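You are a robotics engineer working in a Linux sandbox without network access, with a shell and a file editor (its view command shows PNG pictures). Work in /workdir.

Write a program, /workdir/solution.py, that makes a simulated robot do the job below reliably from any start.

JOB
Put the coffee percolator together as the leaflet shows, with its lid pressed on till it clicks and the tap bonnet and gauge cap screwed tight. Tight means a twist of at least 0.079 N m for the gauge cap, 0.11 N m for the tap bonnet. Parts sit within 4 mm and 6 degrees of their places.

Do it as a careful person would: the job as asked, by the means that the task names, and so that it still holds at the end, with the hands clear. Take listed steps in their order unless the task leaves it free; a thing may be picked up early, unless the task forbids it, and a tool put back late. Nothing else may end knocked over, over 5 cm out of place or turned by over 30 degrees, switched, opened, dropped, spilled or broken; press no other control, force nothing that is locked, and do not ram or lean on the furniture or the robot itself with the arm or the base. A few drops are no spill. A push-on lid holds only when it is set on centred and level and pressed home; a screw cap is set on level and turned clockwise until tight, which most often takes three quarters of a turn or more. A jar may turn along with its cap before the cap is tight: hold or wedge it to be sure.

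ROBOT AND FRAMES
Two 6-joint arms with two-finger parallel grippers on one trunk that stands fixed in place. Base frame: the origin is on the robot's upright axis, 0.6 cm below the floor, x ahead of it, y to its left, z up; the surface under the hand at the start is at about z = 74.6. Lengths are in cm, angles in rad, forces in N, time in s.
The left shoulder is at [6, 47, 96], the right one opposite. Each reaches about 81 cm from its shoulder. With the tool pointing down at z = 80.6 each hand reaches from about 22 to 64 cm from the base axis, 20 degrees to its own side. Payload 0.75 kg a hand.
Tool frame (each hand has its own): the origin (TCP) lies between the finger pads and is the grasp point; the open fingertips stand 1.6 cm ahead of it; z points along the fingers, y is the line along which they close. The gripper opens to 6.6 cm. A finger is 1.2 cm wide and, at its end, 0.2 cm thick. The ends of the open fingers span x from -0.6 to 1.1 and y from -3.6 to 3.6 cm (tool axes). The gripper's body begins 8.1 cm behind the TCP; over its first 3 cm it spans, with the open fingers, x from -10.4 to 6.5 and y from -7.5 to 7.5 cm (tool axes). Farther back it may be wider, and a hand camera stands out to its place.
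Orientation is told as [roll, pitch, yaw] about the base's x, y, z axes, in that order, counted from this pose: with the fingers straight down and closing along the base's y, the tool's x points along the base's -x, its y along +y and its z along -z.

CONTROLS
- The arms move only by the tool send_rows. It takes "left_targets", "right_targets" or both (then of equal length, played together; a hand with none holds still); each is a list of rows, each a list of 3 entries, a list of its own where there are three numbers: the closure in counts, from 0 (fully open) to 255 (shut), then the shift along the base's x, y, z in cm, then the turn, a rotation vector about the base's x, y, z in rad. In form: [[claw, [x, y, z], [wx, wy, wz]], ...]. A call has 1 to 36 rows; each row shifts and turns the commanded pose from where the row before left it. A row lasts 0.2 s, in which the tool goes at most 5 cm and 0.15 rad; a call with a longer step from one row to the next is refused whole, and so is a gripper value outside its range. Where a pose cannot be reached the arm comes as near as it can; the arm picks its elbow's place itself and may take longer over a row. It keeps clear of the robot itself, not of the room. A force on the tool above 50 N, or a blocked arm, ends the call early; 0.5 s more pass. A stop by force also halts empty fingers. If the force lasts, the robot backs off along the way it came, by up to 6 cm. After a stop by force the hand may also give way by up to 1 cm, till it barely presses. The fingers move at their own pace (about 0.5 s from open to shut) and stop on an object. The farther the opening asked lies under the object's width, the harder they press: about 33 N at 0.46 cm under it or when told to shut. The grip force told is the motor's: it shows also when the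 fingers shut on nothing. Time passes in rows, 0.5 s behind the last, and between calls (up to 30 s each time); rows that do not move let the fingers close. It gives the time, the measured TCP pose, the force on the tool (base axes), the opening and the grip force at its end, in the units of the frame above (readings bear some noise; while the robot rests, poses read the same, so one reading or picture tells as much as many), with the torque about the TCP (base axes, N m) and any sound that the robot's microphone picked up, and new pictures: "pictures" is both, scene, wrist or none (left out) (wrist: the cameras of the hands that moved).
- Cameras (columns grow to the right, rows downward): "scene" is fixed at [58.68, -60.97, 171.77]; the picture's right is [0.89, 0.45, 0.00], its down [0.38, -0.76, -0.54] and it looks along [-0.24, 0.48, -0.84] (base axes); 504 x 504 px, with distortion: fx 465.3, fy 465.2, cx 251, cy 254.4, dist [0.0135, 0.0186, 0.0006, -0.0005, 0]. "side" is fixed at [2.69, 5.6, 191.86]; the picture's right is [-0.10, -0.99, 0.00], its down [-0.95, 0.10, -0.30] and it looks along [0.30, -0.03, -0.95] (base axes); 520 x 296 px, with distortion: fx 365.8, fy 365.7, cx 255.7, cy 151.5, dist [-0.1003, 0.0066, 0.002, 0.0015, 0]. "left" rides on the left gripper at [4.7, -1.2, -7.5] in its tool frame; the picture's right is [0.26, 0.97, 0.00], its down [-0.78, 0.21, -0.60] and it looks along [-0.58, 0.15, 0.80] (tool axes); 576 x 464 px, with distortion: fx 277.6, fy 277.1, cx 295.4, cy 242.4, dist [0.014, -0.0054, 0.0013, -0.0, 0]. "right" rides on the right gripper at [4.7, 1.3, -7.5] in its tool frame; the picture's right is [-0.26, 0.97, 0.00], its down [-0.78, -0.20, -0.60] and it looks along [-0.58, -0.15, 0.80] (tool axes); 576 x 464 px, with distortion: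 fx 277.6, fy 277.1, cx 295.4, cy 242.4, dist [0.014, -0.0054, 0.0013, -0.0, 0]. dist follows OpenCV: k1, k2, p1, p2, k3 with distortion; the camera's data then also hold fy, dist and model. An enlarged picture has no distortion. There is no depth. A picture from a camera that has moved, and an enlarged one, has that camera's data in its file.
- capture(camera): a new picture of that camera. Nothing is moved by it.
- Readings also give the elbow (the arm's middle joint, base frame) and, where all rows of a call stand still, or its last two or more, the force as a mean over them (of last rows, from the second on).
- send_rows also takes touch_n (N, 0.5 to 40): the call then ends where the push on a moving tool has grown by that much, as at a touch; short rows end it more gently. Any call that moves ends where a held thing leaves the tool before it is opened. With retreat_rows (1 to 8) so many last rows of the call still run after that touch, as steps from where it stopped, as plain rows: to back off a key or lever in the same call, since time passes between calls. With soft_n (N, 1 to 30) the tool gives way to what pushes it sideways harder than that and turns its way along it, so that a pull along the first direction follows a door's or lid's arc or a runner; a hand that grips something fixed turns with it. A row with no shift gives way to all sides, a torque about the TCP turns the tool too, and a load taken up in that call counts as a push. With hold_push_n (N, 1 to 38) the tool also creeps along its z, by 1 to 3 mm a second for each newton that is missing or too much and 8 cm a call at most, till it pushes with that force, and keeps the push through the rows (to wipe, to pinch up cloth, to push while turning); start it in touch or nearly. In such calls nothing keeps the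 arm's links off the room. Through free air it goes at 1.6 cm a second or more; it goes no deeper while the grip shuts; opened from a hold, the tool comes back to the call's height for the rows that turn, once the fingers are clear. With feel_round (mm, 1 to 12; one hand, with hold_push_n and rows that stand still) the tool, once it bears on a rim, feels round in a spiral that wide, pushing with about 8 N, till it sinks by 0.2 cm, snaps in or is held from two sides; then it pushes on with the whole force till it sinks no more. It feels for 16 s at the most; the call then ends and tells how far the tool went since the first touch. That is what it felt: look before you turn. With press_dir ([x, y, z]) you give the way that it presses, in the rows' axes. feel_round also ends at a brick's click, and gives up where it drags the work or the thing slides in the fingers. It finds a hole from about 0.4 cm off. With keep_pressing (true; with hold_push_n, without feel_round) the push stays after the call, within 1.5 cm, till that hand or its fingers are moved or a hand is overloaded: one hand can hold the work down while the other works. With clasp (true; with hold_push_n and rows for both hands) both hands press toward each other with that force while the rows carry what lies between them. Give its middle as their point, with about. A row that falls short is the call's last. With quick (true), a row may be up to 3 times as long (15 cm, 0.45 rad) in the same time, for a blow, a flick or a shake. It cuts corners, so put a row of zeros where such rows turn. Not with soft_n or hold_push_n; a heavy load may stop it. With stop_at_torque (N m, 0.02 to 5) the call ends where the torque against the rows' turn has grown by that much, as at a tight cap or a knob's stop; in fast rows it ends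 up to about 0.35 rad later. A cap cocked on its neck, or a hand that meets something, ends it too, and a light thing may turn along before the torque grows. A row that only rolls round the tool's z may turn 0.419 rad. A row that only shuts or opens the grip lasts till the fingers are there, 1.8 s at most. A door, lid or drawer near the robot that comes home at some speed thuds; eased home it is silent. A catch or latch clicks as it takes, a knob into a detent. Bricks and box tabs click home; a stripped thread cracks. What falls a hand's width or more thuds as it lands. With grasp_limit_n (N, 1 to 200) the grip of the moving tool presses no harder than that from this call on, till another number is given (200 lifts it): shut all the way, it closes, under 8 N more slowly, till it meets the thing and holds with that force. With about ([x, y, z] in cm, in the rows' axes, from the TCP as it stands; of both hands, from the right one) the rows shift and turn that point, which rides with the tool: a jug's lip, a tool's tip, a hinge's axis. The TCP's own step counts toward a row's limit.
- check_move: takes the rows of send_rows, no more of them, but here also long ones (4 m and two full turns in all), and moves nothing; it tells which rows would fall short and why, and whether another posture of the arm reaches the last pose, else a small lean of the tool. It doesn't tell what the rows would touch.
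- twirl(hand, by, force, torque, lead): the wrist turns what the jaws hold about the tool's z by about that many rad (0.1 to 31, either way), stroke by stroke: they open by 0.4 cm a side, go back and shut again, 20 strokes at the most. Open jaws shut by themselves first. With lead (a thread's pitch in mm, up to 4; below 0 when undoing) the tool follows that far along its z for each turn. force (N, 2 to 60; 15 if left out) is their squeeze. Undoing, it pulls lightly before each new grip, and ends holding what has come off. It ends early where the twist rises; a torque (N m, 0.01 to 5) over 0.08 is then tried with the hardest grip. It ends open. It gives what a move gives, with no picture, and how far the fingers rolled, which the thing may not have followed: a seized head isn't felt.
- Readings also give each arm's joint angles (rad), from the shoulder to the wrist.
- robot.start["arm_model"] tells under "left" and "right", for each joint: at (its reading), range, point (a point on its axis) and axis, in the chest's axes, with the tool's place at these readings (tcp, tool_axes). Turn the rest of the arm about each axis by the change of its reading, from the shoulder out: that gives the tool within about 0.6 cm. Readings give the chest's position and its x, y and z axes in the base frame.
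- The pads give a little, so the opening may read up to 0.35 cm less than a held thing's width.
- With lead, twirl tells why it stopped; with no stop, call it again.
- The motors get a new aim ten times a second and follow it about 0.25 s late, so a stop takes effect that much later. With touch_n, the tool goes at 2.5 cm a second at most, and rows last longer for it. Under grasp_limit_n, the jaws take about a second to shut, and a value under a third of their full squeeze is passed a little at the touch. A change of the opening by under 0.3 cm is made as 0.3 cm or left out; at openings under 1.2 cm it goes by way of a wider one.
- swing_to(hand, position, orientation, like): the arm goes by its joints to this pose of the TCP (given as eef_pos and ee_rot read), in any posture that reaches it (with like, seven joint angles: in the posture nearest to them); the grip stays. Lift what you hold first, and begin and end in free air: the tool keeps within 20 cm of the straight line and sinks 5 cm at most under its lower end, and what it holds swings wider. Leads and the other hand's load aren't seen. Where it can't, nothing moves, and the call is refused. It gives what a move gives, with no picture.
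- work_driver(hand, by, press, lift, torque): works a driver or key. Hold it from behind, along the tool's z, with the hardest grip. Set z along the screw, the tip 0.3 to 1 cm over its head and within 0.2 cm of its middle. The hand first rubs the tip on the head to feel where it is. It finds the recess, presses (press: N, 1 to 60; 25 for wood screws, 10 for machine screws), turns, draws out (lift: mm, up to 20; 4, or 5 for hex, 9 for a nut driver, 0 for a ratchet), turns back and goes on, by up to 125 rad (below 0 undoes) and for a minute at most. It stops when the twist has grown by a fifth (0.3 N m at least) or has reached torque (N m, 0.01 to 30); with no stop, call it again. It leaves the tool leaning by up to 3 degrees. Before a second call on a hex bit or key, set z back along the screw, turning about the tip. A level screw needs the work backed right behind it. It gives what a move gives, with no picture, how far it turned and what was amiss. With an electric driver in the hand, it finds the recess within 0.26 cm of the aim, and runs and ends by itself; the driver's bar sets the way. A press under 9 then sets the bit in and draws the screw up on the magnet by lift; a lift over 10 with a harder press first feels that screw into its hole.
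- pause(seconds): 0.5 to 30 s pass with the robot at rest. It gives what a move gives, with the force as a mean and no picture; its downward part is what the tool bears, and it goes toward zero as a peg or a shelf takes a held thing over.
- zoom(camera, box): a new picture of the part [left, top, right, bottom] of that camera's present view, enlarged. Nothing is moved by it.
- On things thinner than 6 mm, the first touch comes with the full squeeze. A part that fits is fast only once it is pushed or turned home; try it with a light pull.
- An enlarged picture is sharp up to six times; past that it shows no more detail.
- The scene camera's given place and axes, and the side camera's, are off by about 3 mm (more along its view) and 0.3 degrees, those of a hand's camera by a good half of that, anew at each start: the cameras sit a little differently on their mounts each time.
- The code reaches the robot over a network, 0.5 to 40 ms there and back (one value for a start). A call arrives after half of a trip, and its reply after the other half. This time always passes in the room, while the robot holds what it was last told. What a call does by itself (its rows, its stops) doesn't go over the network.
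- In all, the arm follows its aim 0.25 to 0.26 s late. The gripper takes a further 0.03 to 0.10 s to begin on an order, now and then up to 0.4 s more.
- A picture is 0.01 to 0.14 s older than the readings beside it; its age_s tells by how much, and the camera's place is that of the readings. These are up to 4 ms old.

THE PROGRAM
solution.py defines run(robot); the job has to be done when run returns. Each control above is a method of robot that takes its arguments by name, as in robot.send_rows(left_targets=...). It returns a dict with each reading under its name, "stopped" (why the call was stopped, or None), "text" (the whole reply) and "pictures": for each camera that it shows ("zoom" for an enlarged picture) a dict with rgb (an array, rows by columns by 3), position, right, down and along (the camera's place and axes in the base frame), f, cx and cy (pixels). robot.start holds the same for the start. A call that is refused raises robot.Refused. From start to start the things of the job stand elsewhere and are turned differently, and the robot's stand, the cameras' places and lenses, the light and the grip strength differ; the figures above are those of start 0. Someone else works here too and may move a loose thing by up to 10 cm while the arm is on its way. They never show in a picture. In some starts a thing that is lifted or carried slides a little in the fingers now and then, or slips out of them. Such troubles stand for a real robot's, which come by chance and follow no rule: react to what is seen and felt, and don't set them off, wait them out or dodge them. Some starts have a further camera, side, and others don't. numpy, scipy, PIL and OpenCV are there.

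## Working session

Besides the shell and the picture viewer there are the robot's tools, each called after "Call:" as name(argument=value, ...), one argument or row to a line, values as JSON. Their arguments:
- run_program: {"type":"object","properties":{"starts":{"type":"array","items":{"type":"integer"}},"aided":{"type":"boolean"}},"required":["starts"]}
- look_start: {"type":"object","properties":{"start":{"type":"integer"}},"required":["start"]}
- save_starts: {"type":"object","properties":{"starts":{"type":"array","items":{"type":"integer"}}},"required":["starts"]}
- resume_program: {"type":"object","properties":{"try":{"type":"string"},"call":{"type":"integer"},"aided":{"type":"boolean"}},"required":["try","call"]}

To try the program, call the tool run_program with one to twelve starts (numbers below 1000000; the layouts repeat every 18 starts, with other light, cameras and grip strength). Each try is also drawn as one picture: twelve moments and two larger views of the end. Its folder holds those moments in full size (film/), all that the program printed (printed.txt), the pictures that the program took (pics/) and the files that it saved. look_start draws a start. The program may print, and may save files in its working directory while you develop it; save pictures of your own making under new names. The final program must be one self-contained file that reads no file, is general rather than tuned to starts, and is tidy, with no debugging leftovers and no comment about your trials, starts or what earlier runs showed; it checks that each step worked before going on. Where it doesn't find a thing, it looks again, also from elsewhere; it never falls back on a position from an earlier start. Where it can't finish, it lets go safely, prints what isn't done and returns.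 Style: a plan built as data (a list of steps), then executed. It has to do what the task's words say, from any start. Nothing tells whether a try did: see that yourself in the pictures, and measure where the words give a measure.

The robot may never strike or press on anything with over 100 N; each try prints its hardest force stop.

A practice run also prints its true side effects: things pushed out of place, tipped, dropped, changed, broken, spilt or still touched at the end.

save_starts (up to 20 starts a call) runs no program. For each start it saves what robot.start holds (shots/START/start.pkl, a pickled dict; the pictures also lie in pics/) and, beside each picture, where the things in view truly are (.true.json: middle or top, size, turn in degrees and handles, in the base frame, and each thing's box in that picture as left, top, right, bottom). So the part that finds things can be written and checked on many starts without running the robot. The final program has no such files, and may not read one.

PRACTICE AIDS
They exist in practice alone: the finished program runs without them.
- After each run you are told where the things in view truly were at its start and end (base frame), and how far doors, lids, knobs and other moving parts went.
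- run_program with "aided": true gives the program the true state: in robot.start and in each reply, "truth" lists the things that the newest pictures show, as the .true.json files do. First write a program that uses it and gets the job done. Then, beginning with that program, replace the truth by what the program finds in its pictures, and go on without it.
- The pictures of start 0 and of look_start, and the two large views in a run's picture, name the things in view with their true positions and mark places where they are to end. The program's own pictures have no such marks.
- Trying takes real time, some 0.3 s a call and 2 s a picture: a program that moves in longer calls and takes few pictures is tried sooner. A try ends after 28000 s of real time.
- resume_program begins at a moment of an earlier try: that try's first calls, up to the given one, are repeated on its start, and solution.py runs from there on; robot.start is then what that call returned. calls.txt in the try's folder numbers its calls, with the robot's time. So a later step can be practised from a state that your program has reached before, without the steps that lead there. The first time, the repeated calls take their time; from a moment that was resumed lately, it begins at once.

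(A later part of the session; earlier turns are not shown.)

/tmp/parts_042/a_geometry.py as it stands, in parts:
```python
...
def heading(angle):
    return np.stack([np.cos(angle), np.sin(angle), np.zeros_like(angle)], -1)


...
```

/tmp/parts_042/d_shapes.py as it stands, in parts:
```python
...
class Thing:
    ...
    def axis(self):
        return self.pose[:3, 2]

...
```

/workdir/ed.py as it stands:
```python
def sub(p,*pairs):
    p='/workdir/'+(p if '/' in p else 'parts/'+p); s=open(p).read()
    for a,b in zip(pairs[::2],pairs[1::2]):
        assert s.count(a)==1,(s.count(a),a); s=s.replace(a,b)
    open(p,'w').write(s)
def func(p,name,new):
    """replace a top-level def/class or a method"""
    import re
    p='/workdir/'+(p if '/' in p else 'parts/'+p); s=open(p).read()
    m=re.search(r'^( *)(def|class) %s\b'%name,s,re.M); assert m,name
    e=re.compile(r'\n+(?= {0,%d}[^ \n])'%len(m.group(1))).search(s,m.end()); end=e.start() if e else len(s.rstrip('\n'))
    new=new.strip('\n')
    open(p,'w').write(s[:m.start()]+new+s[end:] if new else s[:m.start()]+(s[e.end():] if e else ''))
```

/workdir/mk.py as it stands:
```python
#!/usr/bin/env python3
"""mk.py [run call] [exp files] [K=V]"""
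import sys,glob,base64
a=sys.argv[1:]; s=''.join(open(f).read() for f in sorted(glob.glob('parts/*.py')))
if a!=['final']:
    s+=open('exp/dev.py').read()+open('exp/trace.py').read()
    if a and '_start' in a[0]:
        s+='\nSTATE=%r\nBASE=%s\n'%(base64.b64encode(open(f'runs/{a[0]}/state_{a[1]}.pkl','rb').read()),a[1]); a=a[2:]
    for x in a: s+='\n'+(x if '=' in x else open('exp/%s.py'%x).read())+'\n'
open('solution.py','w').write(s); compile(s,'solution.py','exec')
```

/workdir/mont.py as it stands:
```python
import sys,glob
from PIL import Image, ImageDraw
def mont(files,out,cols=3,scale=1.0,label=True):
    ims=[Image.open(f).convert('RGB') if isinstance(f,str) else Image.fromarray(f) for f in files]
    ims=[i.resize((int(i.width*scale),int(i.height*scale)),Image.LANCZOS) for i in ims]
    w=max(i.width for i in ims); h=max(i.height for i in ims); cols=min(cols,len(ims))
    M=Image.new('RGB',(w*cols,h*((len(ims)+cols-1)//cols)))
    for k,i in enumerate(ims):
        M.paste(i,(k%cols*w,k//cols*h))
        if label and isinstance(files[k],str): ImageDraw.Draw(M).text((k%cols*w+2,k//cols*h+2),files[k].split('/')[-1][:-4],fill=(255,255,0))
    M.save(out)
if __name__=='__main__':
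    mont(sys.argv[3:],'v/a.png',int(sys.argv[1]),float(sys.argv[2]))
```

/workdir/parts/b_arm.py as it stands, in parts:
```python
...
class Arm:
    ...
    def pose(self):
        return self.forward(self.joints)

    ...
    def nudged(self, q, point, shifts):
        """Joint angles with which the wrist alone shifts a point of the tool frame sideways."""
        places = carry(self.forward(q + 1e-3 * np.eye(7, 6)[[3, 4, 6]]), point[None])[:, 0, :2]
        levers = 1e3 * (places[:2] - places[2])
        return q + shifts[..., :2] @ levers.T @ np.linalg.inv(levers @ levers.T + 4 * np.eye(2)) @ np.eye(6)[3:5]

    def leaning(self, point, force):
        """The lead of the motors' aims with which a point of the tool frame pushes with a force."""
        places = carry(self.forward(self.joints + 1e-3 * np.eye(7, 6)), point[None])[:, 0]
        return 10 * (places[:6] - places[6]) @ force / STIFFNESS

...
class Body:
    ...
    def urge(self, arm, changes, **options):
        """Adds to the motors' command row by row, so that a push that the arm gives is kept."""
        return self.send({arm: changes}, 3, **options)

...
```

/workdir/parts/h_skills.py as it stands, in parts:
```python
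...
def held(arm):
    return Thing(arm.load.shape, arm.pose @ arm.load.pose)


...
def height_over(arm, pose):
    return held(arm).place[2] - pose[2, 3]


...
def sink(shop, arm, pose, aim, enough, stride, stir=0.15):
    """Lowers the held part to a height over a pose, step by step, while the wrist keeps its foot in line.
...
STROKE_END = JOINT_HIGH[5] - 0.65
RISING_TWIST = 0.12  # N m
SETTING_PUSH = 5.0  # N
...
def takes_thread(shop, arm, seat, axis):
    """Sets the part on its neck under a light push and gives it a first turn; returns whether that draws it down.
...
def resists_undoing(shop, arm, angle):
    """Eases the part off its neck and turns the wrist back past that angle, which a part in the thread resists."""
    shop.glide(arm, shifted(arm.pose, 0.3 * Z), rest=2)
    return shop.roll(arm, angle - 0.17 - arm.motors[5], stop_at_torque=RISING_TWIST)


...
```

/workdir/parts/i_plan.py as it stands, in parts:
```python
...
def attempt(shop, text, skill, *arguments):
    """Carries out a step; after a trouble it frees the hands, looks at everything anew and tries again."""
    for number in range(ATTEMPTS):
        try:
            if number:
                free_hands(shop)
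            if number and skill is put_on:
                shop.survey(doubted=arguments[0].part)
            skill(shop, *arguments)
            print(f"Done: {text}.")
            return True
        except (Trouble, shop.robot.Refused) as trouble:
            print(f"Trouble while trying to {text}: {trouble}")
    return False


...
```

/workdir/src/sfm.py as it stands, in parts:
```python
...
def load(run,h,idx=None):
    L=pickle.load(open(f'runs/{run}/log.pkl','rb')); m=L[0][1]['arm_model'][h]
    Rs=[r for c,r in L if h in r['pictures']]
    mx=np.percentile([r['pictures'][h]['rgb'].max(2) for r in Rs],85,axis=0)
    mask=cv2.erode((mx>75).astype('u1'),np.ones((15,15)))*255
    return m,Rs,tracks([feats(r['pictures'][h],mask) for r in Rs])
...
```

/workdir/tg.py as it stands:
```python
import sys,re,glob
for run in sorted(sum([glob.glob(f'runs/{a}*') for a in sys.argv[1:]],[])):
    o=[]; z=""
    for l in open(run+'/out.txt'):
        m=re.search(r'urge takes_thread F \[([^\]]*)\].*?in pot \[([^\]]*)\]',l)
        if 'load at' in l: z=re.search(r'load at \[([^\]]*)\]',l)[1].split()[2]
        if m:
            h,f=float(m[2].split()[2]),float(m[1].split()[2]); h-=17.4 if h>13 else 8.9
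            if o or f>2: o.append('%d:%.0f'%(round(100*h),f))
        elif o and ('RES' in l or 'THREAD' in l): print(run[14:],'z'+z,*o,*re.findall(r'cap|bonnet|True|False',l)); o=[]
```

```bash
cd /workdir && python3 - <<'E'
import ed
ed.func('parts/h_skills.py','takes_thread','''def takes_thread(shop, arm, seat, axis):
    """Sets the part on its neck under a light push and gives it a first turn; returns whether it is in the thread.

    While it rides on the rim it is led round the axis, for as it turns it slides easily and drops in.
    In the thread it ends lower than the thread's start and lower than where it first touched.
    """
    foot, angle, touched = arm.load.pose[:3, 3], arm.motors[5], 0.0
    height = sink(shop, arm, axis, seat.mouth + 0.3, seat.mouth + 0.6, 0.3)
    for _ in range(24):
        touches, turned = arm.force[2] > 2, abs(arm.motors[5] - angle)
        touched = max(touched, touches * min(height, seat.mouth))
        aim = axis[:3, 3] + 0.11 * math.sqrt(turned) * heading(6 * turned)
        steer = arm.nudged(arm.joints, foot, 0.8 * (height > seat.depth - 0.05) * (aim - held(arm).place)) - arm.joints
        press = arm.leaning(foot, np.clip(arm.force[2] - SETTING_PUSH, -4, 2) * Z)
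        turn = min(STROKE_END - arm.motors[5], 0.4 * touches) * np.eye(6)[5]
        shop.urge(arm, np.linspace(0, steer + press + turn, 6)[1:], stop_at_torque=RISING_TWIST)
        height = height_over(arm, axis)
        if arm.motors[5] > STROKE_END - 0.1 or arm.twist > 2 * RISING_TWIST:
            break
    return height < (touched + seat.depth) / 2 - 0.07 or resists_undoing(shop, arm, angle)
''')
E
./mk.py neg
```

```text
(no output)
```

Call:
run_program(
  starts=[204,211,220,224,226,227,228,230,231,223],
  aided=true,
)

```text
start 204: the program ran to its end; ended at 1236 s after 434 calls; force stops 0; side effects: none; picture: runs/045_start204/film.png
truly, at the start (base frame, cm): percolator pot middle [56.0, -11.4, 84.0], turned -84.0 degrees; pump stem middle [40.0, 7.7, 80.7], turned -63.0 degrees; stem spring middle [37.6, 15.5, 75.1], turned 114.0 degrees; coffee basket middle [51.6, 10.6, 76.2], turned -82.0 degrees; water spreader middle [47.7, 26.6, 74.7], turned -39.0 degrees; gauge tube middle [57.4, -54.2, 79.7], turned -68.0 degrees; tap seal middle [38.7, -21.8, 75.1], turned 93.0 degrees; percolator lid middle [52.2, -33.9, 76.3], turned 93.0 degrees; gauge cap middle [43.8, -51.6, 75.1], turned -32.0 degrees; tap bonnet middle [39.7, -29.0, 75.8], turned 97.0 degrees
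truly, at the end (base frame, cm): percolator pot middle [40.6, -13.9, 84.0], turned -41.0 degrees; pump stem middle [44.0, -10.0, 86.7], turned -170.0 degrees; stem spring middle [37.9, 10.8, 75.1], turned -159.0 degrees; coffee basket middle [51.6, 10.6, 76.2], turned -82.0 degrees; water spreader middle [47.7, 26.6, 74.7], turned -39.0 degrees; gauge tube middle [57.4, -54.2, 79.7], turned -68.0 degrees; tap seal middle [38.7, -21.8, 75.1], turned 93.0 degrees; percolator lid middle [52.2, -33.9, 76.3], turned 93.0 degrees; gauge cap middle [43.8, -51.6, 75.1], turned -32.0 degrees; tap bonnet middle [39.7, -29.0, 75.8], turned 97.0 degrees
truly, parts that move: stand mixer head turns from 0 (shut) to 50 (open) degrees: -0 at the start, -0 to -0 on the way, -0 at the end
FAILED at step 2

start 211: the program ran to its end; ended at 1497 s after 740 calls; force stops 0; side effects: none; picture: runs/045_start211/film.png
truly, at the start (base frame, cm): percolator pot middle [56.0, -11.0, 84.7], turned -88.0 degrees; pump stem middle [38.6, 5.4, 81.4], turned -126.0 degrees; stem spring middle [51.4, 37.9, 75.8], turned 11.0 degrees; coffee basket middle [49.4, 11.5, 76.9], turned -93.0 degrees; water spreader middle [48.4, 24.6, 75.4], turned 179.0 degrees; gauge tube middle [45.4, -46.9, 80.4], turned -105.0 degrees; tap seal middle [38.9, -22.0, 75.8], turned 102.0 degrees; percolator lid middle [48.7, -33.3, 77.0], turned 95.0 degrees; gauge cap middle [38.2, -53.4, 75.8], turned 63.0 degrees; tap bonnet middle [54.0, -57.0, 76.5], turned 155.0 degrees
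truly, at the end (base frame, cm): percolator pot middle [42.8, -7.5, 84.7], turned -1.0 degrees; pump stem middle [42.9, -2.4, 87.4], turned -160.0 degrees; stem spring middle [42.9, -2.4, 86.3], turned -129.0 degrees; coffee basket middle [42.9, -2.5, 89.6], turned -66.0 degrees; water spreader middle [42.9, -2.5, 92.6], turned 71.0 degrees; gauge tube middle [42.6, -14.3, 87.9], turned 148.0 degrees; tap seal middle [42.4, -19.8, 83.4], turned -42.0 degrees; percolator lid middle [42.9, -2.3, 96.2], turned 76.0 degrees; gauge cap middle [42.6, -14.3, 92.4], turned -52.0 degrees; tap bonnet middle [42.5, -19.8, 85.4], turned 0.0 degrees; tube holder middle [45.4, -46.9, 76.2], turned -105.0 degrees
truly, parts that move: stand mixer head turns from 0 (shut) to 50 (open) degrees: -0 at the start, -0 to -0 on the way, -0 at the end

start 220: the program ran to its end; ended at 1736 s after 877 calls; force stops 0; side effects: none; picture: runs/045_start220/film.png
truly, at the start (base frame, cm): percolator pot middle [58.2, 6.0, 84.2], turned 92.0 degrees; pump stem middle [34.4, 24.1, 81.0], turned 119.0 degrees; stem spring middle [40.3, 16.1, 75.3], turned 173.0 degrees; coffee basket middle [47.0, 27.5, 76.5], turned 178.0 degrees; water spreader middle [41.3, 47.8, 74.9], turned 99.0 degrees; gauge tube middle [51.0, -30.4, 79.9], turned -83.0 degrees; tap seal middle [39.6, 3.8, 75.3], turned -34.0 degrees; percolator lid middle [43.1, -17.4, 76.5], turned 98.0 degrees; gauge cap middle [50.7, -41.3, 75.3], turned 14.0 degrees; tap bonnet middle [39.8, -3.9, 76.0], turned 171.0 degrees; tube holder middle [51.0, -30.4, 75.7], turned -83.0 degrees
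truly, at the end (base frame, cm): percolator pot middle [44.3, -3.7, 84.2], turned -27.0 degrees; pump stem middle [46.6, 0.9, 87.0], turned 29.0 degrees; coffee basket middle [46.7, 0.9, 89.1], turned -110.0 degrees; water spreader middle [46.7, 0.9, 92.1], turned -17.0 degrees; gauge tube middle [41.2, -9.8, 87.4], turned 2.0 degrees; percolator lid middle [46.6, 0.9, 95.7], turned 82.0 degrees; gauge cap middle [41.2, -9.8, 91.9], turned 129.0 degrees; tap bonnet middle [38.7, -14.7, 84.9], turned 172.0 degrees

start 224: the program ran to its end; ended at 1464 s after 566 calls; force stops 0; side effects: none; picture: runs/045_start224/film.png
truly, at the start (base frame, cm): percolator pot middle [54.6, -4.9, 84.6], turned -91.0 degrees; pump stem middle [35.2, 14.4, 81.3], turned -39.0 degrees; stem spring middle [33.7, -6.0, 75.7], turned -68.0 degrees; coffee basket middle [47.0, 16.1, 76.8], turned -69.0 degrees; water spreader middle [38.5, 34.0, 75.3], turned -131.0 degrees; gauge tube middle [44.9, -46.3, 80.3], turned -73.0 degrees; tap seal middle [38.8, -42.7, 75.7], turned -91.0 degrees; percolator lid middle [45.0, -26.9, 76.9], turned 89.0 degrees; gauge cap middle [30.7, -24.9, 75.7], turned -88.0 degrees; tap bonnet middle [36.7, -53.6, 76.4], turned -19.0 degrees; tube holder middle [44.9, -46.3, 76.1], turned -73.0 degrees; leaflet middle [66.0, -40.6, 87.8], turned 92.0 degrees
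truly, at the end (base frame, cm): percolator pot middle [41.9, -4.5, 84.6], turned -25.0 degrees; stem spring middle [44.0, 0.1, 86.2], turned -18.0 degrees; water spreader middle [44.1, 0.1, 92.5], turned 51.0 degrees; gauge tube middle [44.9, -46.3, 80.3], turned -73.0 degrees; tap seal middle [36.7, -15.8, 83.6], turned -160.0 degrees; percolator lid middle [44.0, 0.2, 96.1], turned -117.0 degrees; gauge cap middle [30.7, -24.9, 75.7], turned -88.0 degrees; tap bonnet middle [37.8, -60.3, 76.0], turned 22.0 degrees; tube holder middle [44.9, -46.3, 76.1], turned -73.0 degrees
FAILED at step 7

start 226: the program ran to its end; ended at 1485 s after 760 calls; force stops 0; side effects: none; picture: runs/045_start226/film.png
truly, at the start (base frame, cm): percolator pot middle [55.9, -5.8, 83.7], turned -87.0 degrees; pump stem middle [33.6, 15.4, 80.5], turned 180.0 degrees; stem spring middle [31.7, 2.7, 74.8], turned 43.0 degrees; coffee basket middle [47.1, 12.9, 76.0], turned -91.0 degrees; water spreader middle [40.3, 32.8, 74.4], turned 131.0 degrees; gauge tube middle [49.8, -49.5, 79.4], turned -85.0 degrees; tap seal middle [34.7, -5.8, 74.8], turned 92.0 degrees; percolator lid middle [46.2, -30.1, 76.0], turned 92.0 degrees; gauge cap middle [39.5, -42.7, 74.8], turned -13.0 degrees; tap bonnet middle [32.6, -26.0, 75.5], turned -165.0 degrees; leaflet middle [64.0, 31.2, 87.0], turned -88.0 degrees; tube holder middle [49.8, -49.5, 75.2], turned -85.0 degrees
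truly, at the end (base frame, cm): percolator pot middle [43.1, -10.0, 83.7], turned -36.0 degrees; pump stem middle [46.1, -5.8, 86.5], turned 167.0 degrees; stem spring middle [46.1, -5.9, 85.3], turned 49.0 degrees; coffee basket middle [46.0, -5.9, 88.7], turned -54.0 degrees; water spreader middle [46.0, -5.9, 91.6], turned -26.0 degrees; gauge tube middle [39.1, -15.5, 86.9], turned -47.0 degrees; tap seal middle [35.8, -19.9, 82.5], turned -82.0 degrees; percolator lid middle [46.1, -5.8, 95.2], turned -130.0 degrees; gauge cap middle [39.1, -15.5, 91.4], turned -176.0 degrees; tap bonnet middle [35.8, -20.0, 84.4], turned 166.0 degrees; tube holder middle [49.8, -49.5, 75.2], turned -85.0 degrees; stand mixer cord middle [41.8, 84.4, 92.5]
truly, parts that move: stand mixer head turns from 0 (shut) to 50 (open) degrees: -0 at the start, -0 to -0 on the way, -0 at the end

start 227: the program ran to its end; ended at 1389 s after 708 calls; force stops 0; side effects: none; picture: runs/045_start227/film.png
truly, at the start (base frame, cm): percolator pot middle [52.7, -1.0, 84.6], turned -100.0 degrees; pump stem middle [33.2, 5.3, 81.4], turned -10.0 degrees; stem spring middle [51.5, 26.6, 75.7], turned -91.0 degrees; coffee basket middle [40.0, 25.7, 76.9], turned 156.0 degrees; water spreader middle [40.2, 43.3, 75.3], turned -122.0 degrees; gauge tube middle [38.1, -42.0, 80.3], turned -98.0 degrees; tap seal middle [37.9, 15.1, 75.7], turned -60.0 degrees; percolator lid middle [43.6, -25.9, 76.9], turned 94.0 degrees; gauge cap middle [47.7, -50.9, 75.7], turned -36.0 degrees; tap bonnet middle [30.9, -20.3, 76.4], turned 95.0 degrees
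truly, at the end (base frame, cm): percolator pot middle [36.0, -1.2, 84.6], turned -77.0 degrees; pump stem middle [41.1, 0.0, 87.4], turned -88.0 degrees; coffee basket middle [41.1, 0.0, 89.6], turned -70.0 degrees; water spreader middle [41.1, 0.0, 92.5], turned 43.0 degrees; gauge tube middle [29.3, -2.7, 87.8], turned 70.0 degrees; tap seal middle [24.0, -3.8, 83.4], turned -84.0 degrees; percolator lid middle [41.0, 0.0, 96.1], turned -117.0 degrees; gauge cap middle [29.3, -2.7, 92.3], turned -51.0 degrees; tap bonnet middle [23.9, -3.9, 85.3], turned -151.0 degrees; tube holder middle [38.1, -42.0, 76.1], turned -98.0 degrees

start 228: the program ran to its end; ended at 1459 s after 718 calls; force stops 0; side effects: none; picture: runs/045_start228/film.png
truly, at the start (base frame, cm): percolator pot middle [55.6, 9.7, 84.2], turned -87.0 degrees; pump stem middle [36.6, 11.3, 81.0], turned -88.0 degrees; stem spring middle [38.2, 36.2, 75.3], turned -86.0 degrees; coffee basket middle [47.3, 30.1, 76.5], turned -83.0 degrees; water spreader middle [39.7, 53.5, 74.9], turned -6.0 degrees; gauge tube middle [56.2, -27.9, 79.9], turned -104.0 degrees; tap seal middle [39.1, -14.9, 75.3], turned -144.0 degrees; percolator lid middle [51.2, -14.0, 76.5], turned 97.0 degrees; gauge cap middle [49.5, -26.9, 75.3], turned 75.0 degrees; tap bonnet middle [39.5, -20.8, 76.0], turned 106.0 degrees
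truly, at the end (base frame, cm): percolator pot middle [40.8, -4.2, 84.2], turned -44.0 degrees; pump stem middle [44.5, -0.5, 87.0], turned -169.0 degrees; coffee basket middle [44.5, -0.6, 89.2], turned 132.0 degrees; water spreader middle [44.5, -0.6, 92.1], turned 152.0 degrees; gauge tube middle [36.0, -9.1, 87.4], turned -132.0 degrees; tap seal middle [32.2, -13.0, 82.9], turned 107.0 degrees; percolator lid middle [44.4, -0.5, 95.7], turned 90.0 degrees; gauge cap middle [36.0, -9.1, 91.9], turned -94.0 degrees; tap bonnet middle [32.2, -13.1, 84.9], turned 16.0 degrees

start 230: the program ran to its end; ended at 1333 s after 671 calls; force stops 0; side effects: none; picture: runs/045_start230/film.png
truly, at the start (base frame, cm): percolator pot middle [49.7, 3.1, 84.2], turned -94.0 degrees; pump stem middle [31.9, 33.3, 80.9], turned 174.0 degrees; stem spring middle [27.9, 25.0, 75.3], turned 122.0 degrees; coffee basket middle [40.5, 23.3, 76.4], turned -77.0 degrees; water spreader middle [44.1, 39.6, 74.9], turned 128.0 degrees; gauge tube middle [43.0, -33.6, 79.9], turned -93.0 degrees; tap seal middle [33.8, -39.5, 75.3], turned 13.0 degrees; percolator lid middle [44.8, -20.6, 76.5], turned 94.0 degrees; gauge cap middle [32.2, -19.4, 75.3], turned 3.0 degrees; tap bonnet middle [47.0, -44.9, 76.0], turned -19.0 degrees; tube holder middle [43.0, -33.6, 75.7], turned -93.0 degrees; leaflet middle [66.1, -31.8, 87.5], turned 93.0 degrees
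truly, at the end (base frame, cm): percolator pot middle [37.7, -5.4, 84.2], turned -48.0 degrees; pump stem middle [41.6, -1.9, 86.9], turned -60.0 degrees; coffee basket middle [41.6, -1.9, 89.1], turned 8.0 degrees; water spreader middle [41.6, -1.9, 92.1], turned -176.0 degrees; gauge tube middle [32.7, -10.0, 87.4], turned -68.0 degrees; tap seal middle [28.5, -13.7, 82.9], turned 94.0 degrees; percolator lid middle [41.5, -1.9, 95.7], turned 43.0 degrees; gauge cap middle [32.6, -10.0, 91.9], turned -63.0 degrees; tap bonnet middle [28.6, -13.7, 84.9], turned -153.0 degrees; tube holder middle [43.0, -33.6, 75.7], turned -93.0 degrees

start 231: the program ran to its end; ended at 1474 s after 734 calls; force stops 0; side effects: none; picture: runs/045_start231/film.png
truly, at the start (base frame, cm): percolator pot middle [56.2, 8.7, 84.5], turned -92.0 degrees; pump stem middle [34.1, 7.8, 81.3], turned 175.0 degrees; stem spring middle [32.3, 19.4, 75.6], turned 14.0 degrees; coffee basket middle [47.2, 28.7, 76.8], turned -85.0 degrees; water spreader middle [41.9, 44.5, 75.2], turned 26.0 degrees; gauge tube middle [49.4, -31.4, 80.2], turned -102.0 degrees; tap seal middle [33.0, -18.3, 75.6], turned -134.0 degrees; percolator lid middle [44.5, -17.3, 76.8], turned 95.0 degrees; gauge cap middle [42.7, -34.5, 75.6], turned 144.0 degrees; tap bonnet middle [49.7, -40.3, 76.3], turned 171.0 degrees; tube holder middle [49.4, -31.4, 76.0], turned -102.0 degrees; leaflet middle [64.1, 47.2, 87.8], turned -85.0 degrees
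truly, at the end (base frame, cm): percolator pot middle [37.7, -2.8, 84.5], turned -42.0 degrees; pump stem middle [41.2, 1.1, 87.3], turned -110.0 degrees; coffee basket middle [41.3, 1.1, 89.5], turned 7.0 degrees; water spreader middle [41.3, 1.1, 92.4], turned -121.0 degrees; gauge tube middle [33.1, -7.9, 87.7], turned 126.0 degrees; tap seal middle [29.5, -12.0, 83.3], turned 155.0 degrees; percolator lid middle [41.2, 1.0, 96.1], turned 49.0 degrees; gauge cap middle [33.2, -7.9, 92.3], turned -22.0 degrees; tap bonnet middle [29.5, -12.0, 85.3], turned 107.0 degrees

start 223: the program ran to its end; ended at 1347 s after 677 calls; force stops 0; side effects: none; picture: runs/045_start223/film.png
truly, at the start (base frame, cm): percolator pot middle [47.2, -12.0, 83.0], turned -92.0 degrees; pump stem middle [28.5, 3.6, 79.8], turned 134.0 degrees; stem spring middle [45.3, 23.3, 74.1], turned 123.0 degrees; coffee basket middle [40.8, 6.7, 75.3], turned -88.0 degrees; water spreader middle [34.2, 19.8, 73.7], turned -9.0 degrees; gauge tube middle [33.7, -54.7, 78.7], turned -63.0 degrees; tap seal middle [28.8, -8.5, 74.1], turned -22.0 degrees; percolator lid middle [38.8, -36.3, 75.3], turned 90.0 degrees; gauge cap middle [25.9, -35.7, 74.1], turned 26.0 degrees; tap bonnet middle [26.9, -17.5, 74.8], turned 130.0 degrees; leaflet middle [57.8, 23.9, 86.3], turned -90.0 degrees
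truly, at the end (base frame, cm): percolator pot middle [45.5, -6.2, 83.0], turned -2.0 degrees; pump stem middle [45.7, -1.1, 85.8], turned 162.0 degrees; coffee basket middle [45.7, -1.1, 88.0], turned 103.0 degrees; water spreader middle [45.6, -1.0, 90.9], turned 109.0 degrees; gauge tube middle [45.3, -13.0, 86.2], turned 114.0 degrees; tap seal middle [45.0, -18.5, 81.8], turned 47.0 degrees; percolator lid middle [45.7, -1.0, 94.6], turned -122.0 degrees; gauge cap middle [45.2, -13.0, 90.8], turned -127.0 degrees; tap bonnet middle [45.0, -18.5, 83.8], turned 179.0 degrees; tube holder middle [33.9, -54.8, 74.5], turned -63.0 degrees; stand mixer middle [61.2, 73.1, 101.7], turned 90.0 degrees; stand mixer head middle [60.2, 73.1, 119.1], turned to -0.0 degrees (shut 0.0, open 50.0); leaflet middle [58.4, -49.9, 86.3], turned 90.0 degrees
truly, parts that move: stand mixer head turns from 0 (shut) to 50 (open) degrees: -0 at the start, -0 to -0 on the way, -0 at the end
```

```bash
cd /workdir; grep -H -e Trouble runs/045_*/out.txt | sed 's/runs.045_start//; s/.out.txt//; s/Trouble while trying to//; s/; the commanded.*//' | cut -c1-150 | uniq -c; python3 td6.py 045; python3 tg.py 045 | awk '{print $1,$2,$3,$4,$5,"..",$(NF-2),$(NF-1),$NF}'
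```

```text
      1 204: stand the pump stem in the well: stopped in row 4 (right hand): the held thing left the tool
      1 204: slide the spring onto the stem: the stem doesn't stand where it did
      1 204: slide the spring onto the stem: the stem spring is no longer where it was seen
      1 204: slide the spring onto the stem: the stem doesn't stand where it did
      1 204: slide the spring onto the stem: the stem spring is no longer where it was seen
      1 204: slide the spring onto the stem: stopped in row 4 (right hand): the arm was blocked
      1 204: slide the spring onto the stem: stopped in row 3 (right hand): the arm was blocked
      1 204: slide the spring onto the stem: the pot is no longer where it was seen
      1 211: press the lid on till it clicks: the percolator lid is no longer where it was seen
      1 220: lay the spreader on the basket: stopped in row 9 (left hand): the held thing left the tool
      2 224: screw the tap bonnet tight: the tap bonnet is no longer where it was seen
      1 224: screw the tap bonnet tight: the tap bonnet is not to be seen on the table
      1 224: screw the tap bonnet tight: the tap bonnet doesn't show between the fingers
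      2 224: screw the tap bonnet tight: the tap bonnet is not to be seen on the table
      1 224: screw the tap bonnet tight: the tap bonnet is no longer where it was seen
      1 228: press the lid on till it clicks: stopped in row 5 (right hand): the held thing left the tool
      1 231: stand the pump stem in the well: stopped in row 3 (left hand): the arm was blocked
204 T#45 d14 hand50 pot39 sw14 F20 t0 | H#87 d4 hand55 pot37 sw18 F22 t13 | H#160 d7 hand26 pot26 sw7 F25 t32 | T#236 d20 hand65 pot62 sw9 F28 t2 | H#283 d6 hand17 pot10 sw7 F25 t18 | T#358 d21 hand55 pot57 sw6 F25 t2 | T#391 d2 hand0 pot9 sw9 F20 t1 | H#428 d10 hand-14 pot-18 sw5 F31 t20
211 T#49 d14 hand118 pot115 sw3 F7 t0 | T#112 d7 hand-11 pot-11 sw0 F5 t0
220 H#34 d16 hand-81 pot-79 sw2 F7 t0 | H#50 d7 hand-33 pot-32 sw1 F5 t0 | T#316 d10 hand29 pot31 sw2 F8 t0 | H#330 d4 hand10 pot10 sw0 F11 t0 | H#348 d2 hand-27 pot-26 sw1 F3 t1 | T#366 d1 hand-2 pot-2 sw0 F7 t0 | T#413 d25 hand-71 pot-68 sw3 F9 t0 | H#718 d12 hand50 pot49 sw1 F12 t0
223 T#82 d13 hand-30 pot-33 sw3 F7 t0 | T#227 d24 hand139 pot123 sw16 F6 t0
224 T#28 d13 hand-31 pot-33 sw2 F6 t0 | T#50 d19 hand53 pot51 sw2 F6 t0 | T#70 d15 hand51 pot49 sw2 F4 t0
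226 T#28 d7 hand-22 pot-22 sw1 F8 t0 | T#49 d11 hand35 pot32 sw3 F10 t0 | T#72 d9 hand30 pot28 sw2 F8 t0 | T#254 d8 hand37 pot35 sw2 F8 t0 | T#333 d8 hand-19 pot-16 sw3 F10 t0
227 T#43 d12 hand49 pot40 sw9 F8 t0 | T#110 d9 hand-21 pot-19 sw2 F5 t0
228 H#34 d20 hand54 pot52 sw2 F14 t1 | T#255 d9 hand-1 pot-3 sw2 F7 t0
230 T#39 d16 hand59 pot55 sw4 F10 t0 | T#268 d6 hand-11 pot-10 sw1 F9 t0
231 T#27 d1 hand2 pot0 sw2 F12 t0 | H#51 d13 hand41 pot46 sw5 F18 t11 | T#303 d20 hand-11 pot-9 sw3 F14 t0
211 z1.17 -45:6 -45:6 -45:1 .. -56:7 bonnet True
211 z1.17 -1:4 -33:-0 -35:9 .. -51:5 cap True
220 z2.13 3:5 2:5 -2:6 .. -32:4 bonnet True
220 z1.33 -4:4 0:0 -28:5 .. -40:1 cap True
223 z1.19 -43:3 -45:7 -49:4 .. -58:5 bonnet True
223 z1.25 -41:2 -42:1 -43:8 .. -63:8 cap True
226 z1.19 -1:6 -33:0 -33:5 .. -43:6 bonnet True
226 z1.26 10:8 -25:1 -25:8 .. -40:6 cap True
227 z1.17 -29:4 -30:-0 -33:6 .. -80:7 bonnet True
227 z1.1 -24:8 -25:3 -27:9 .. -41:4 cap True
228 z0.97 -38:4 -40:3 -45:7 .. -53:4 bonnet True
228 z1.27 -1:6 -34:4 -37:9 .. -52:6 cap True
230 z1.31 -21:2 -21:-0 -21:5 .. -34:7 bonnet True
230 z1.26 1:8 -32:3 -33:8 .. -45:10 cap True
231 z1.08 0:6 -3:8 -3:3 .. -41:3 bonnet True
231 z1.13 -36:6 -36:3 -37:5 .. -55:4 cap True
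```

```bash
cd /workdir && sed -n '/step 7/,$p' runs/045_start224/out.txt | grep -v -e 'FIND [pg]' -e 'FIND tube' -e settle -e 'state ' -e 'urge sink' -e 'gauge tube' | tr -s ' ' | sed 's/tap bonnet//; s/Trouble while trying to screw the  tight//' | cut -c1-120 | head -70
```

```text
== #409 step 7 screw the  tight cpu 113 mem 330 03:40
 #413 fit take_hold  share 0.04 n 263 d [-0.57 0.15 0. ] turn [-0.86 0.26 -0.16]
 #413 fit take_hold  share 0.04 n 265 d [-0.01 -0. 0. ] turn [0. 0. 0.]
: the tap bonnet is no longer where it was seen
 FIND  0.21 at [ 36.93 -59.97 76.43] tilt 87 off [-0.87 0.23 0.43] next 0.12
 #436 fit take_hold  share 0.26 n 250 d [ 0.24 -0.66 -0.06] turn [-0.62 -1.69 0.58]
 #436 fit take_hold  share 0.26 n 250 d [ 0. 0. -0.01] turn [0. 0. 0.]
 #438 fit take_hold  share 0.24 n 499 d [ 0.29 -0.61 -0.11] turn [-5.81 11.71 -0.11]
 #438 fit take_hold  share 0.24 n 248 d [ 0.05 0.03 -0.01] turn [0. 0. 0.]
 #447 fit take_hold  share 0.17 n 739 d [ 0.06 -0.48 -0.01] turn [-0.88 2.49 3.23]
 #447 fit take_hold  share 0.15 n 241 d [ 0.01 0.01 -0.01] turn [0. 0. 0.]
: the tap bonnet is no longer where it was seen
 FIND  0.16 at [ 31.34 -25.57 76.23] tilt 88 off [-6.46 34.63 0.23] next 0.15
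: the tap bonnet is not to be seen on the table
 FIND  0.25 at [ 36.91 -60. 76.51] tilt 89 off [-0.89 0.2 0.51] next 0.15
 #486 fit take_hold  share 0.15 n 228 d [ 0.16 -0.09 0.05] turn [-0.97 5.95 -3.3 ]
 #486 fit take_hold  share 0.15 n 228 d [ 0. -0.01 0.01] turn [0. 0. 0.]
 #488 fit take_hold  share 0.17 n 436 d [-0.1 -0.17 -0.01] turn [-1.14 2.2 4.82]
 #488 fit take_hold  share 0.16 n 214 d [ 0. 0. -0.01] turn [0. 0. 0.]
 #490 fit take_hold  share 0.16 n 599 d [-0.08 -0.23 -0. ] turn [-1.68 3.8 4.52]
 #490 fit take_hold  share 0.15 n 162 d [0.03 0.03 0. ] turn [0. 0. 0.]
 #491 hold right  pitch 30 opening 3.50 q [-0.62 0.9 1.49 0.4 1.71 -2.62]
 #492 glide pick_up miss [-0. 0.06 -0.06] turn [-0.15 -0.16 0.05] F [ 2.07 -1.42 -1.59] in pot [55.6 17.22 5.75]
 #493 fit check_load  share 0.13 n 131 d [ 0.02 -0.01 0.01] turn [-0.16 0.04 0.18]
 #493 fit check_load  share 0.16 n 162 d [-0.01 -0.05 -0.18] turn [ 5.97 2.29 -1.23]
 #493 load at [ 0.63 -0.01 1.34] axis [ 0.59 0. -0.8 ]
 #495 fit check_load  share 0.15 n 161 d [-0.03 -0.02 0.04] turn [-0.39 -0.55 -0.07]
 #495 fit check_load  share 0.15 n 165 d [-0.02 0.04 -0.52] turn [ 1.31 1.33 -0.03]
: the tap bonnet doesn't show between the fingers
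 #496 fit check_load  share 0.14 n 163 d [-0. -0.01 0.01] turn [-0.08 0.06 0.08]
 #496 fit check_load  share 0.15 n 166 d [-0.01 0.01 -0.51] turn [ 0.98 0.91 -0.07]
 #505 SUNK  to 0.10 aim 0.30 off [ 0.04 -0.03]
 #507 glide let_go miss [0.01 0.06 0.08] turn [ 0.17 -0.3 0.05] F [ 2.13 -1.17 -1.87] 
 FIND  0.20 at [ 36.98 -60.08 76.43] tilt 86 off [-0.82 0.22 0.43] next 0.13
: the tap bonnet is not to be seen on the table
 FIND  0.19 at [ 36.98 -60.21 76.35] tilt 88 off [-0.82 0.09 0.35] next 0.16
: the tap bonnet is not to be seen on the table
 FIND  0.27 at [ 37.11 -60.42 76.38] tilt 95 off [-0.69 -0.12 0.38] next 0.14
 #561 fit take_hold  share 0.15 n 228 d [-0.01 0.13 -0.04] turn [-2.06 2.76 -0.41]
 #561 fit take_hold  share 0.15 n 229 d [-0. 0. 0.01] turn [0. 0. 0.]
 #563 fit take_hold  share 0.14 n 426 d [ 0.04 0.05 -0.03] turn [-0.58 -0.21 -1.01]
 #563 fit take_hold  share 0.14 n 198 d [0.02 0. 0.01] turn [0. 0. 0.]
: the tap bonnet is no longer where it was seen
Done: take the hands away.
== #566 end
```

```bash
cd /workdir && r=runs/045_start224; python3 mont.py 2 0.55 $r/fit_436_bonnet.jpg $r/fit_447_bonnet.jpg $r/fit_486_bonnet.jpg $r/fit_490_bonnet.jpg $r/fit_493_bonnet.jpg $r/fit_561_bonnet.jpg; python3 mont.py 3 1 $r/fit_436_bonnet.jpg $r/fit_447_bonnet.jpg $r/fit_486_bonnet.jpg $r/fit_490_bonnet.jpg $r/fit_493_bonnet.jpg $r/fit_561_bonnet.jpg; cat parts/e_search.py; grep -n -A12 -e '^class Rest' -e '^def resting' parts/d_shapes.py parts/e_fitting.py | cut -d- -f3- 
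```

```text
# --------------------------------------------------------------------------- finding things on the table

CELL = 0.2
SURE = 0.2


def find_bench(views, arms):
    """The table stands before the robot, some way below its shoulders."""
    below = arms[0].shoulder[2] - 22
    rough = [fit(Thing(BENCH, frame((x, y, below))), views[::2], Leeway((3, 3, 0.8), (0, 0, 0.08)))
             for x in (24, 32) for y in (-8, 0, 8)]
    return fit(max(rough, key=lambda result: result.share).thing, views, Leeway((0.5, 0.5, 0.4), (0, 0, 0.01)))


def best_views(thing, views, others, count):
    """The views that show the thing largest."""
    def size(view):
        pixels, depth = view.project(points)
        shown = view.shows(pixels)
        for other in others:
            shown &= ~other.hides(view.eye, points)
        return np.mean(shown * view.focal[0] / depth)

    points = carry(thing.pose, thing.shape.points[::1 + len(thing.shape.points) // 40])
    return sorted(views, key=size, reverse=True)[:count]


def resting(shape, rest, spot, yaw):
    """A thing at rest with its middle over a spot of the table."""
    axes = about(Z, yaw) @ about(Y, rest.tilt * DEG)
    return Thing(shape, frame(spot + rest.height * Z - axes[:, 2] * [1, 1, 0] * shape.height / 2, axes))


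def resting_leeway(thing, shift, rise):
    """The freedom of a thing that stands or lies on the table."""
    spin = min(0.15, 2 * shift / thing.shape.radius) if thing.shape.period else 0
    if thing.axis[2] > 0.9:
        return Leeway((shift, shift, rise), (0, 0, spin))
    return Leeway((shift, shift, rise), (spin, 0.03, 0.1), frame(thing.middle, about(Z, bearing(thing.axis))))


def has_its_colour(thing, views):
    """Whether the thing looks orange or black if it should, and not orange otherwise."""
    body = 0.85 * (carry(thing.pose, thing.shape.points) - thing.middle) + thing.middle
    ring = thing.place + (thing.shape.radius + 3) * heading(np.arange(0, math.tau, 0.5))
    inside, outside = [], []
    for view in views:
        for colours, points in ((inside, body), (outside, ring)):
            pixels = view.project(points)[0]
            column, row = pixels[view.shows(pixels)].round().astype(int).T
            colours.extend(view.rgb[row, column])
    if not inside or not outside:
        return False
    red, green, blue = np.median(inside, axis=0)
    if thing.shape.colour == "black":
        return np.percentile(np.max(inside, axis=1), 15) < 0.4 * np.percentile(outside, 70)
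    return (red > 1.25 * green and red > 1.6 * blue + 15) == (thing.shape.colour == "orange")


def prolongations(thing):
    """The shifts that prolong a lying rod; unlike a line of the furniture, its edges must not go on there."""
    is_rod = thing.shape.height > 8 and abs(thing.axis[2]) < 0.5
    return np.outer([1, -1] if is_rod else [], (thing.shape.height + 1) * heading(bearing(thing.axis)))


class TableMap:
    """The table seen from above: the edges on which the views agree, at any height over it."""

    def __init__(self, bench, views):
        self.bench, self.views, self.layers = bench, views, {}
        x, y = np.meshgrid(np.arange(-6, TABLE_DEPTH + 4, CELL), np.arange(-TABLE_WIDTH / 2 - 4, TABLE_WIDTH / 2 + 4, CELL))
        self.points = carry(bench.pose, np.stack([x, y, 0 * x], -1))
        covered = Thing(SURROUNDINGS, bench.pose).hides(1e4 * Z, self.points.reshape(-1, 3)).reshape(x.shape)
        self.on_table = (x > 0) & (np.abs(y) < TABLE_WIDTH / 2) & ~ndimage.binary_dilation(covered, iterations=5)

    def edges(self, height):
        """Complex numbers with the clearness of each cell's edge and twice the angle of its normal."""
        if height not in self.layers:
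            total, count = 0, 1.0
            for view in self.views:
                pixels, depth = view.project(self.points + height * Z)
                plan = cv2.remap(view.rgb, pixels.astype(np.float32), None, cv2.INTER_LINEAR)
                plan = 16 * np.sqrt(plan.astype(np.float32) + 10)
                slope = (cv2.Scharr(plan, -1, 1, 0) + 1j * cv2.Scharr(plan, -1, 0, 1)) / 32
                weight = view.shows(pixels) * np.minimum(25 / depth, 1.5) ** 2
                total = total + weight * np.sum(slope ** 2, -1) / (np.sum(np.abs(slope) ** 2, -1) + 150)
                count = count + weight
            self.layers[height] = ndimage.gaussian_filter(total / count, 0.6).astype(np.complex64)
        return self.layers[height]

    def match(self, thing, height):
        """How well the thing's outline from above matches with its middle on each cell."""
        eye = thing.middle + [0.1, 0, 1e4]
        points, directions = thing.outline(eye)
        used = ~thing.hides(eye, points) & ((np.abs(points[:, 2] - height) < 0.05) | (thing.axis[2] < 0.9))
        used &= np.abs(directions[:, 2]) < 0.5
        offsets, wanted = points[used] - thing.middle, -np.exp(2j * bearing(directions[used])) / used.sum()
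        beyond = prolongations(thing)
        column, row = np.round(np.concatenate([offsets, *(offsets + beyond[:, None])])[:, :2] / CELL).astype(int).T
        half = max(np.abs(column).max(), np.abs(row).max())
        stamp = np.zeros((2 * half + 1, 2 * half + 1), complex)
        np.add.at(stamp, (row + half, column + half), np.concatenate([wanted] + [-0.35 * wanted] * len(beyond)))
        edges = self.edges(height)
        return cv2.filter2D(edges.real, -1, stamp.real) + cv2.filter2D(edges.imag, -1, stamp.imag)

    def likely_things(self, shape, rest, free, count):
        yaws = np.arange(0, 360 if rest.tilt else 90 if shape is HOLDER else 1, 10) * DEG
        things = [resting(shape, rest, np.zeros(3), yaw) for yaw in yaws]
        matches = np.array([self.match(thing, rest.outline) * free for thing in things])
        for _ in range(count):
            k, row, column = np.unravel_index(matches.argmax(), matches.shape)
            yield Thing(shape, frame(self.points[row, column], self.bench.pose[:3, :3]) @ things[k].pose)
            matches[np.cos(yaws - yaws[k]) > 0.8, max(row - 8, 0):row + 9, max(column - 8, 0):column + 9] = 0

    def find(self, shape, others):
        """The best few matches for the shape anywhere on the table where no other thing is."""
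        taken = [thing.distance(self.points + height * Z) < 0.5 for thing in others for height in (0.1, 1.0)]
        free = self.on_table & ~ndimage.binary_fill_holes(np.any(taken, axis=0))
        for rest in shape.rests:
            for thing in self.likely_things(shape, rest, free, 1 if shape is POT else 4):
                views = best_views(thing, self.views, others, 8)
                result = fit(best_spin(thing, views, others), views, resting_leeway(thing, 0.25, 0.15), others)
                result.share -= max((fit(Thing(shape, shifted(result.thing.pose, shift)), views, JUST_THERE, others).share
                                     for shift in prolongations(result.thing)), default=0)
                if not has_its_colour(result.thing, views):
                    result.share /= 3
                if rest is not shape.rests[0]:
                    result.share *= 0.75
                yield result


def best_spin(thing, views, others):
    """The thing turned about its own axis as the views suggest."""
    if not thing.shape.period:
        return thing

    def support(turned):
        found = sightings(turned, views, others, turned.place, np.zeros((1, 6)))
        return sum(s.support(np.zeros((1, 1)), 0.3 * step * thing.shape.radius * s.scale)[0] - 0.15 * s.weights.sum()
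                   for s in found)

    step = min(0.25, 0.8 / thing.shape.radius)
    spins = frame(axes=about(Z, np.arange(0, thing.shape.period * DEG, step)))
    return max((Thing(thing.shape, pose) for pose in thing.pose @ spins), key=support)
parts/d_shapes.py:114:class Rest:
    """A way to rest on the table: the height of the clearest outline, the tilt of the axis and the height of the origin.

    A thing is put down only in a steady way.
    """
    outline: float
    tilt: float = 0.0
    height: float = 0.0
    steady: bool = True


@dataclass(frozen=True)
class Grip:
```

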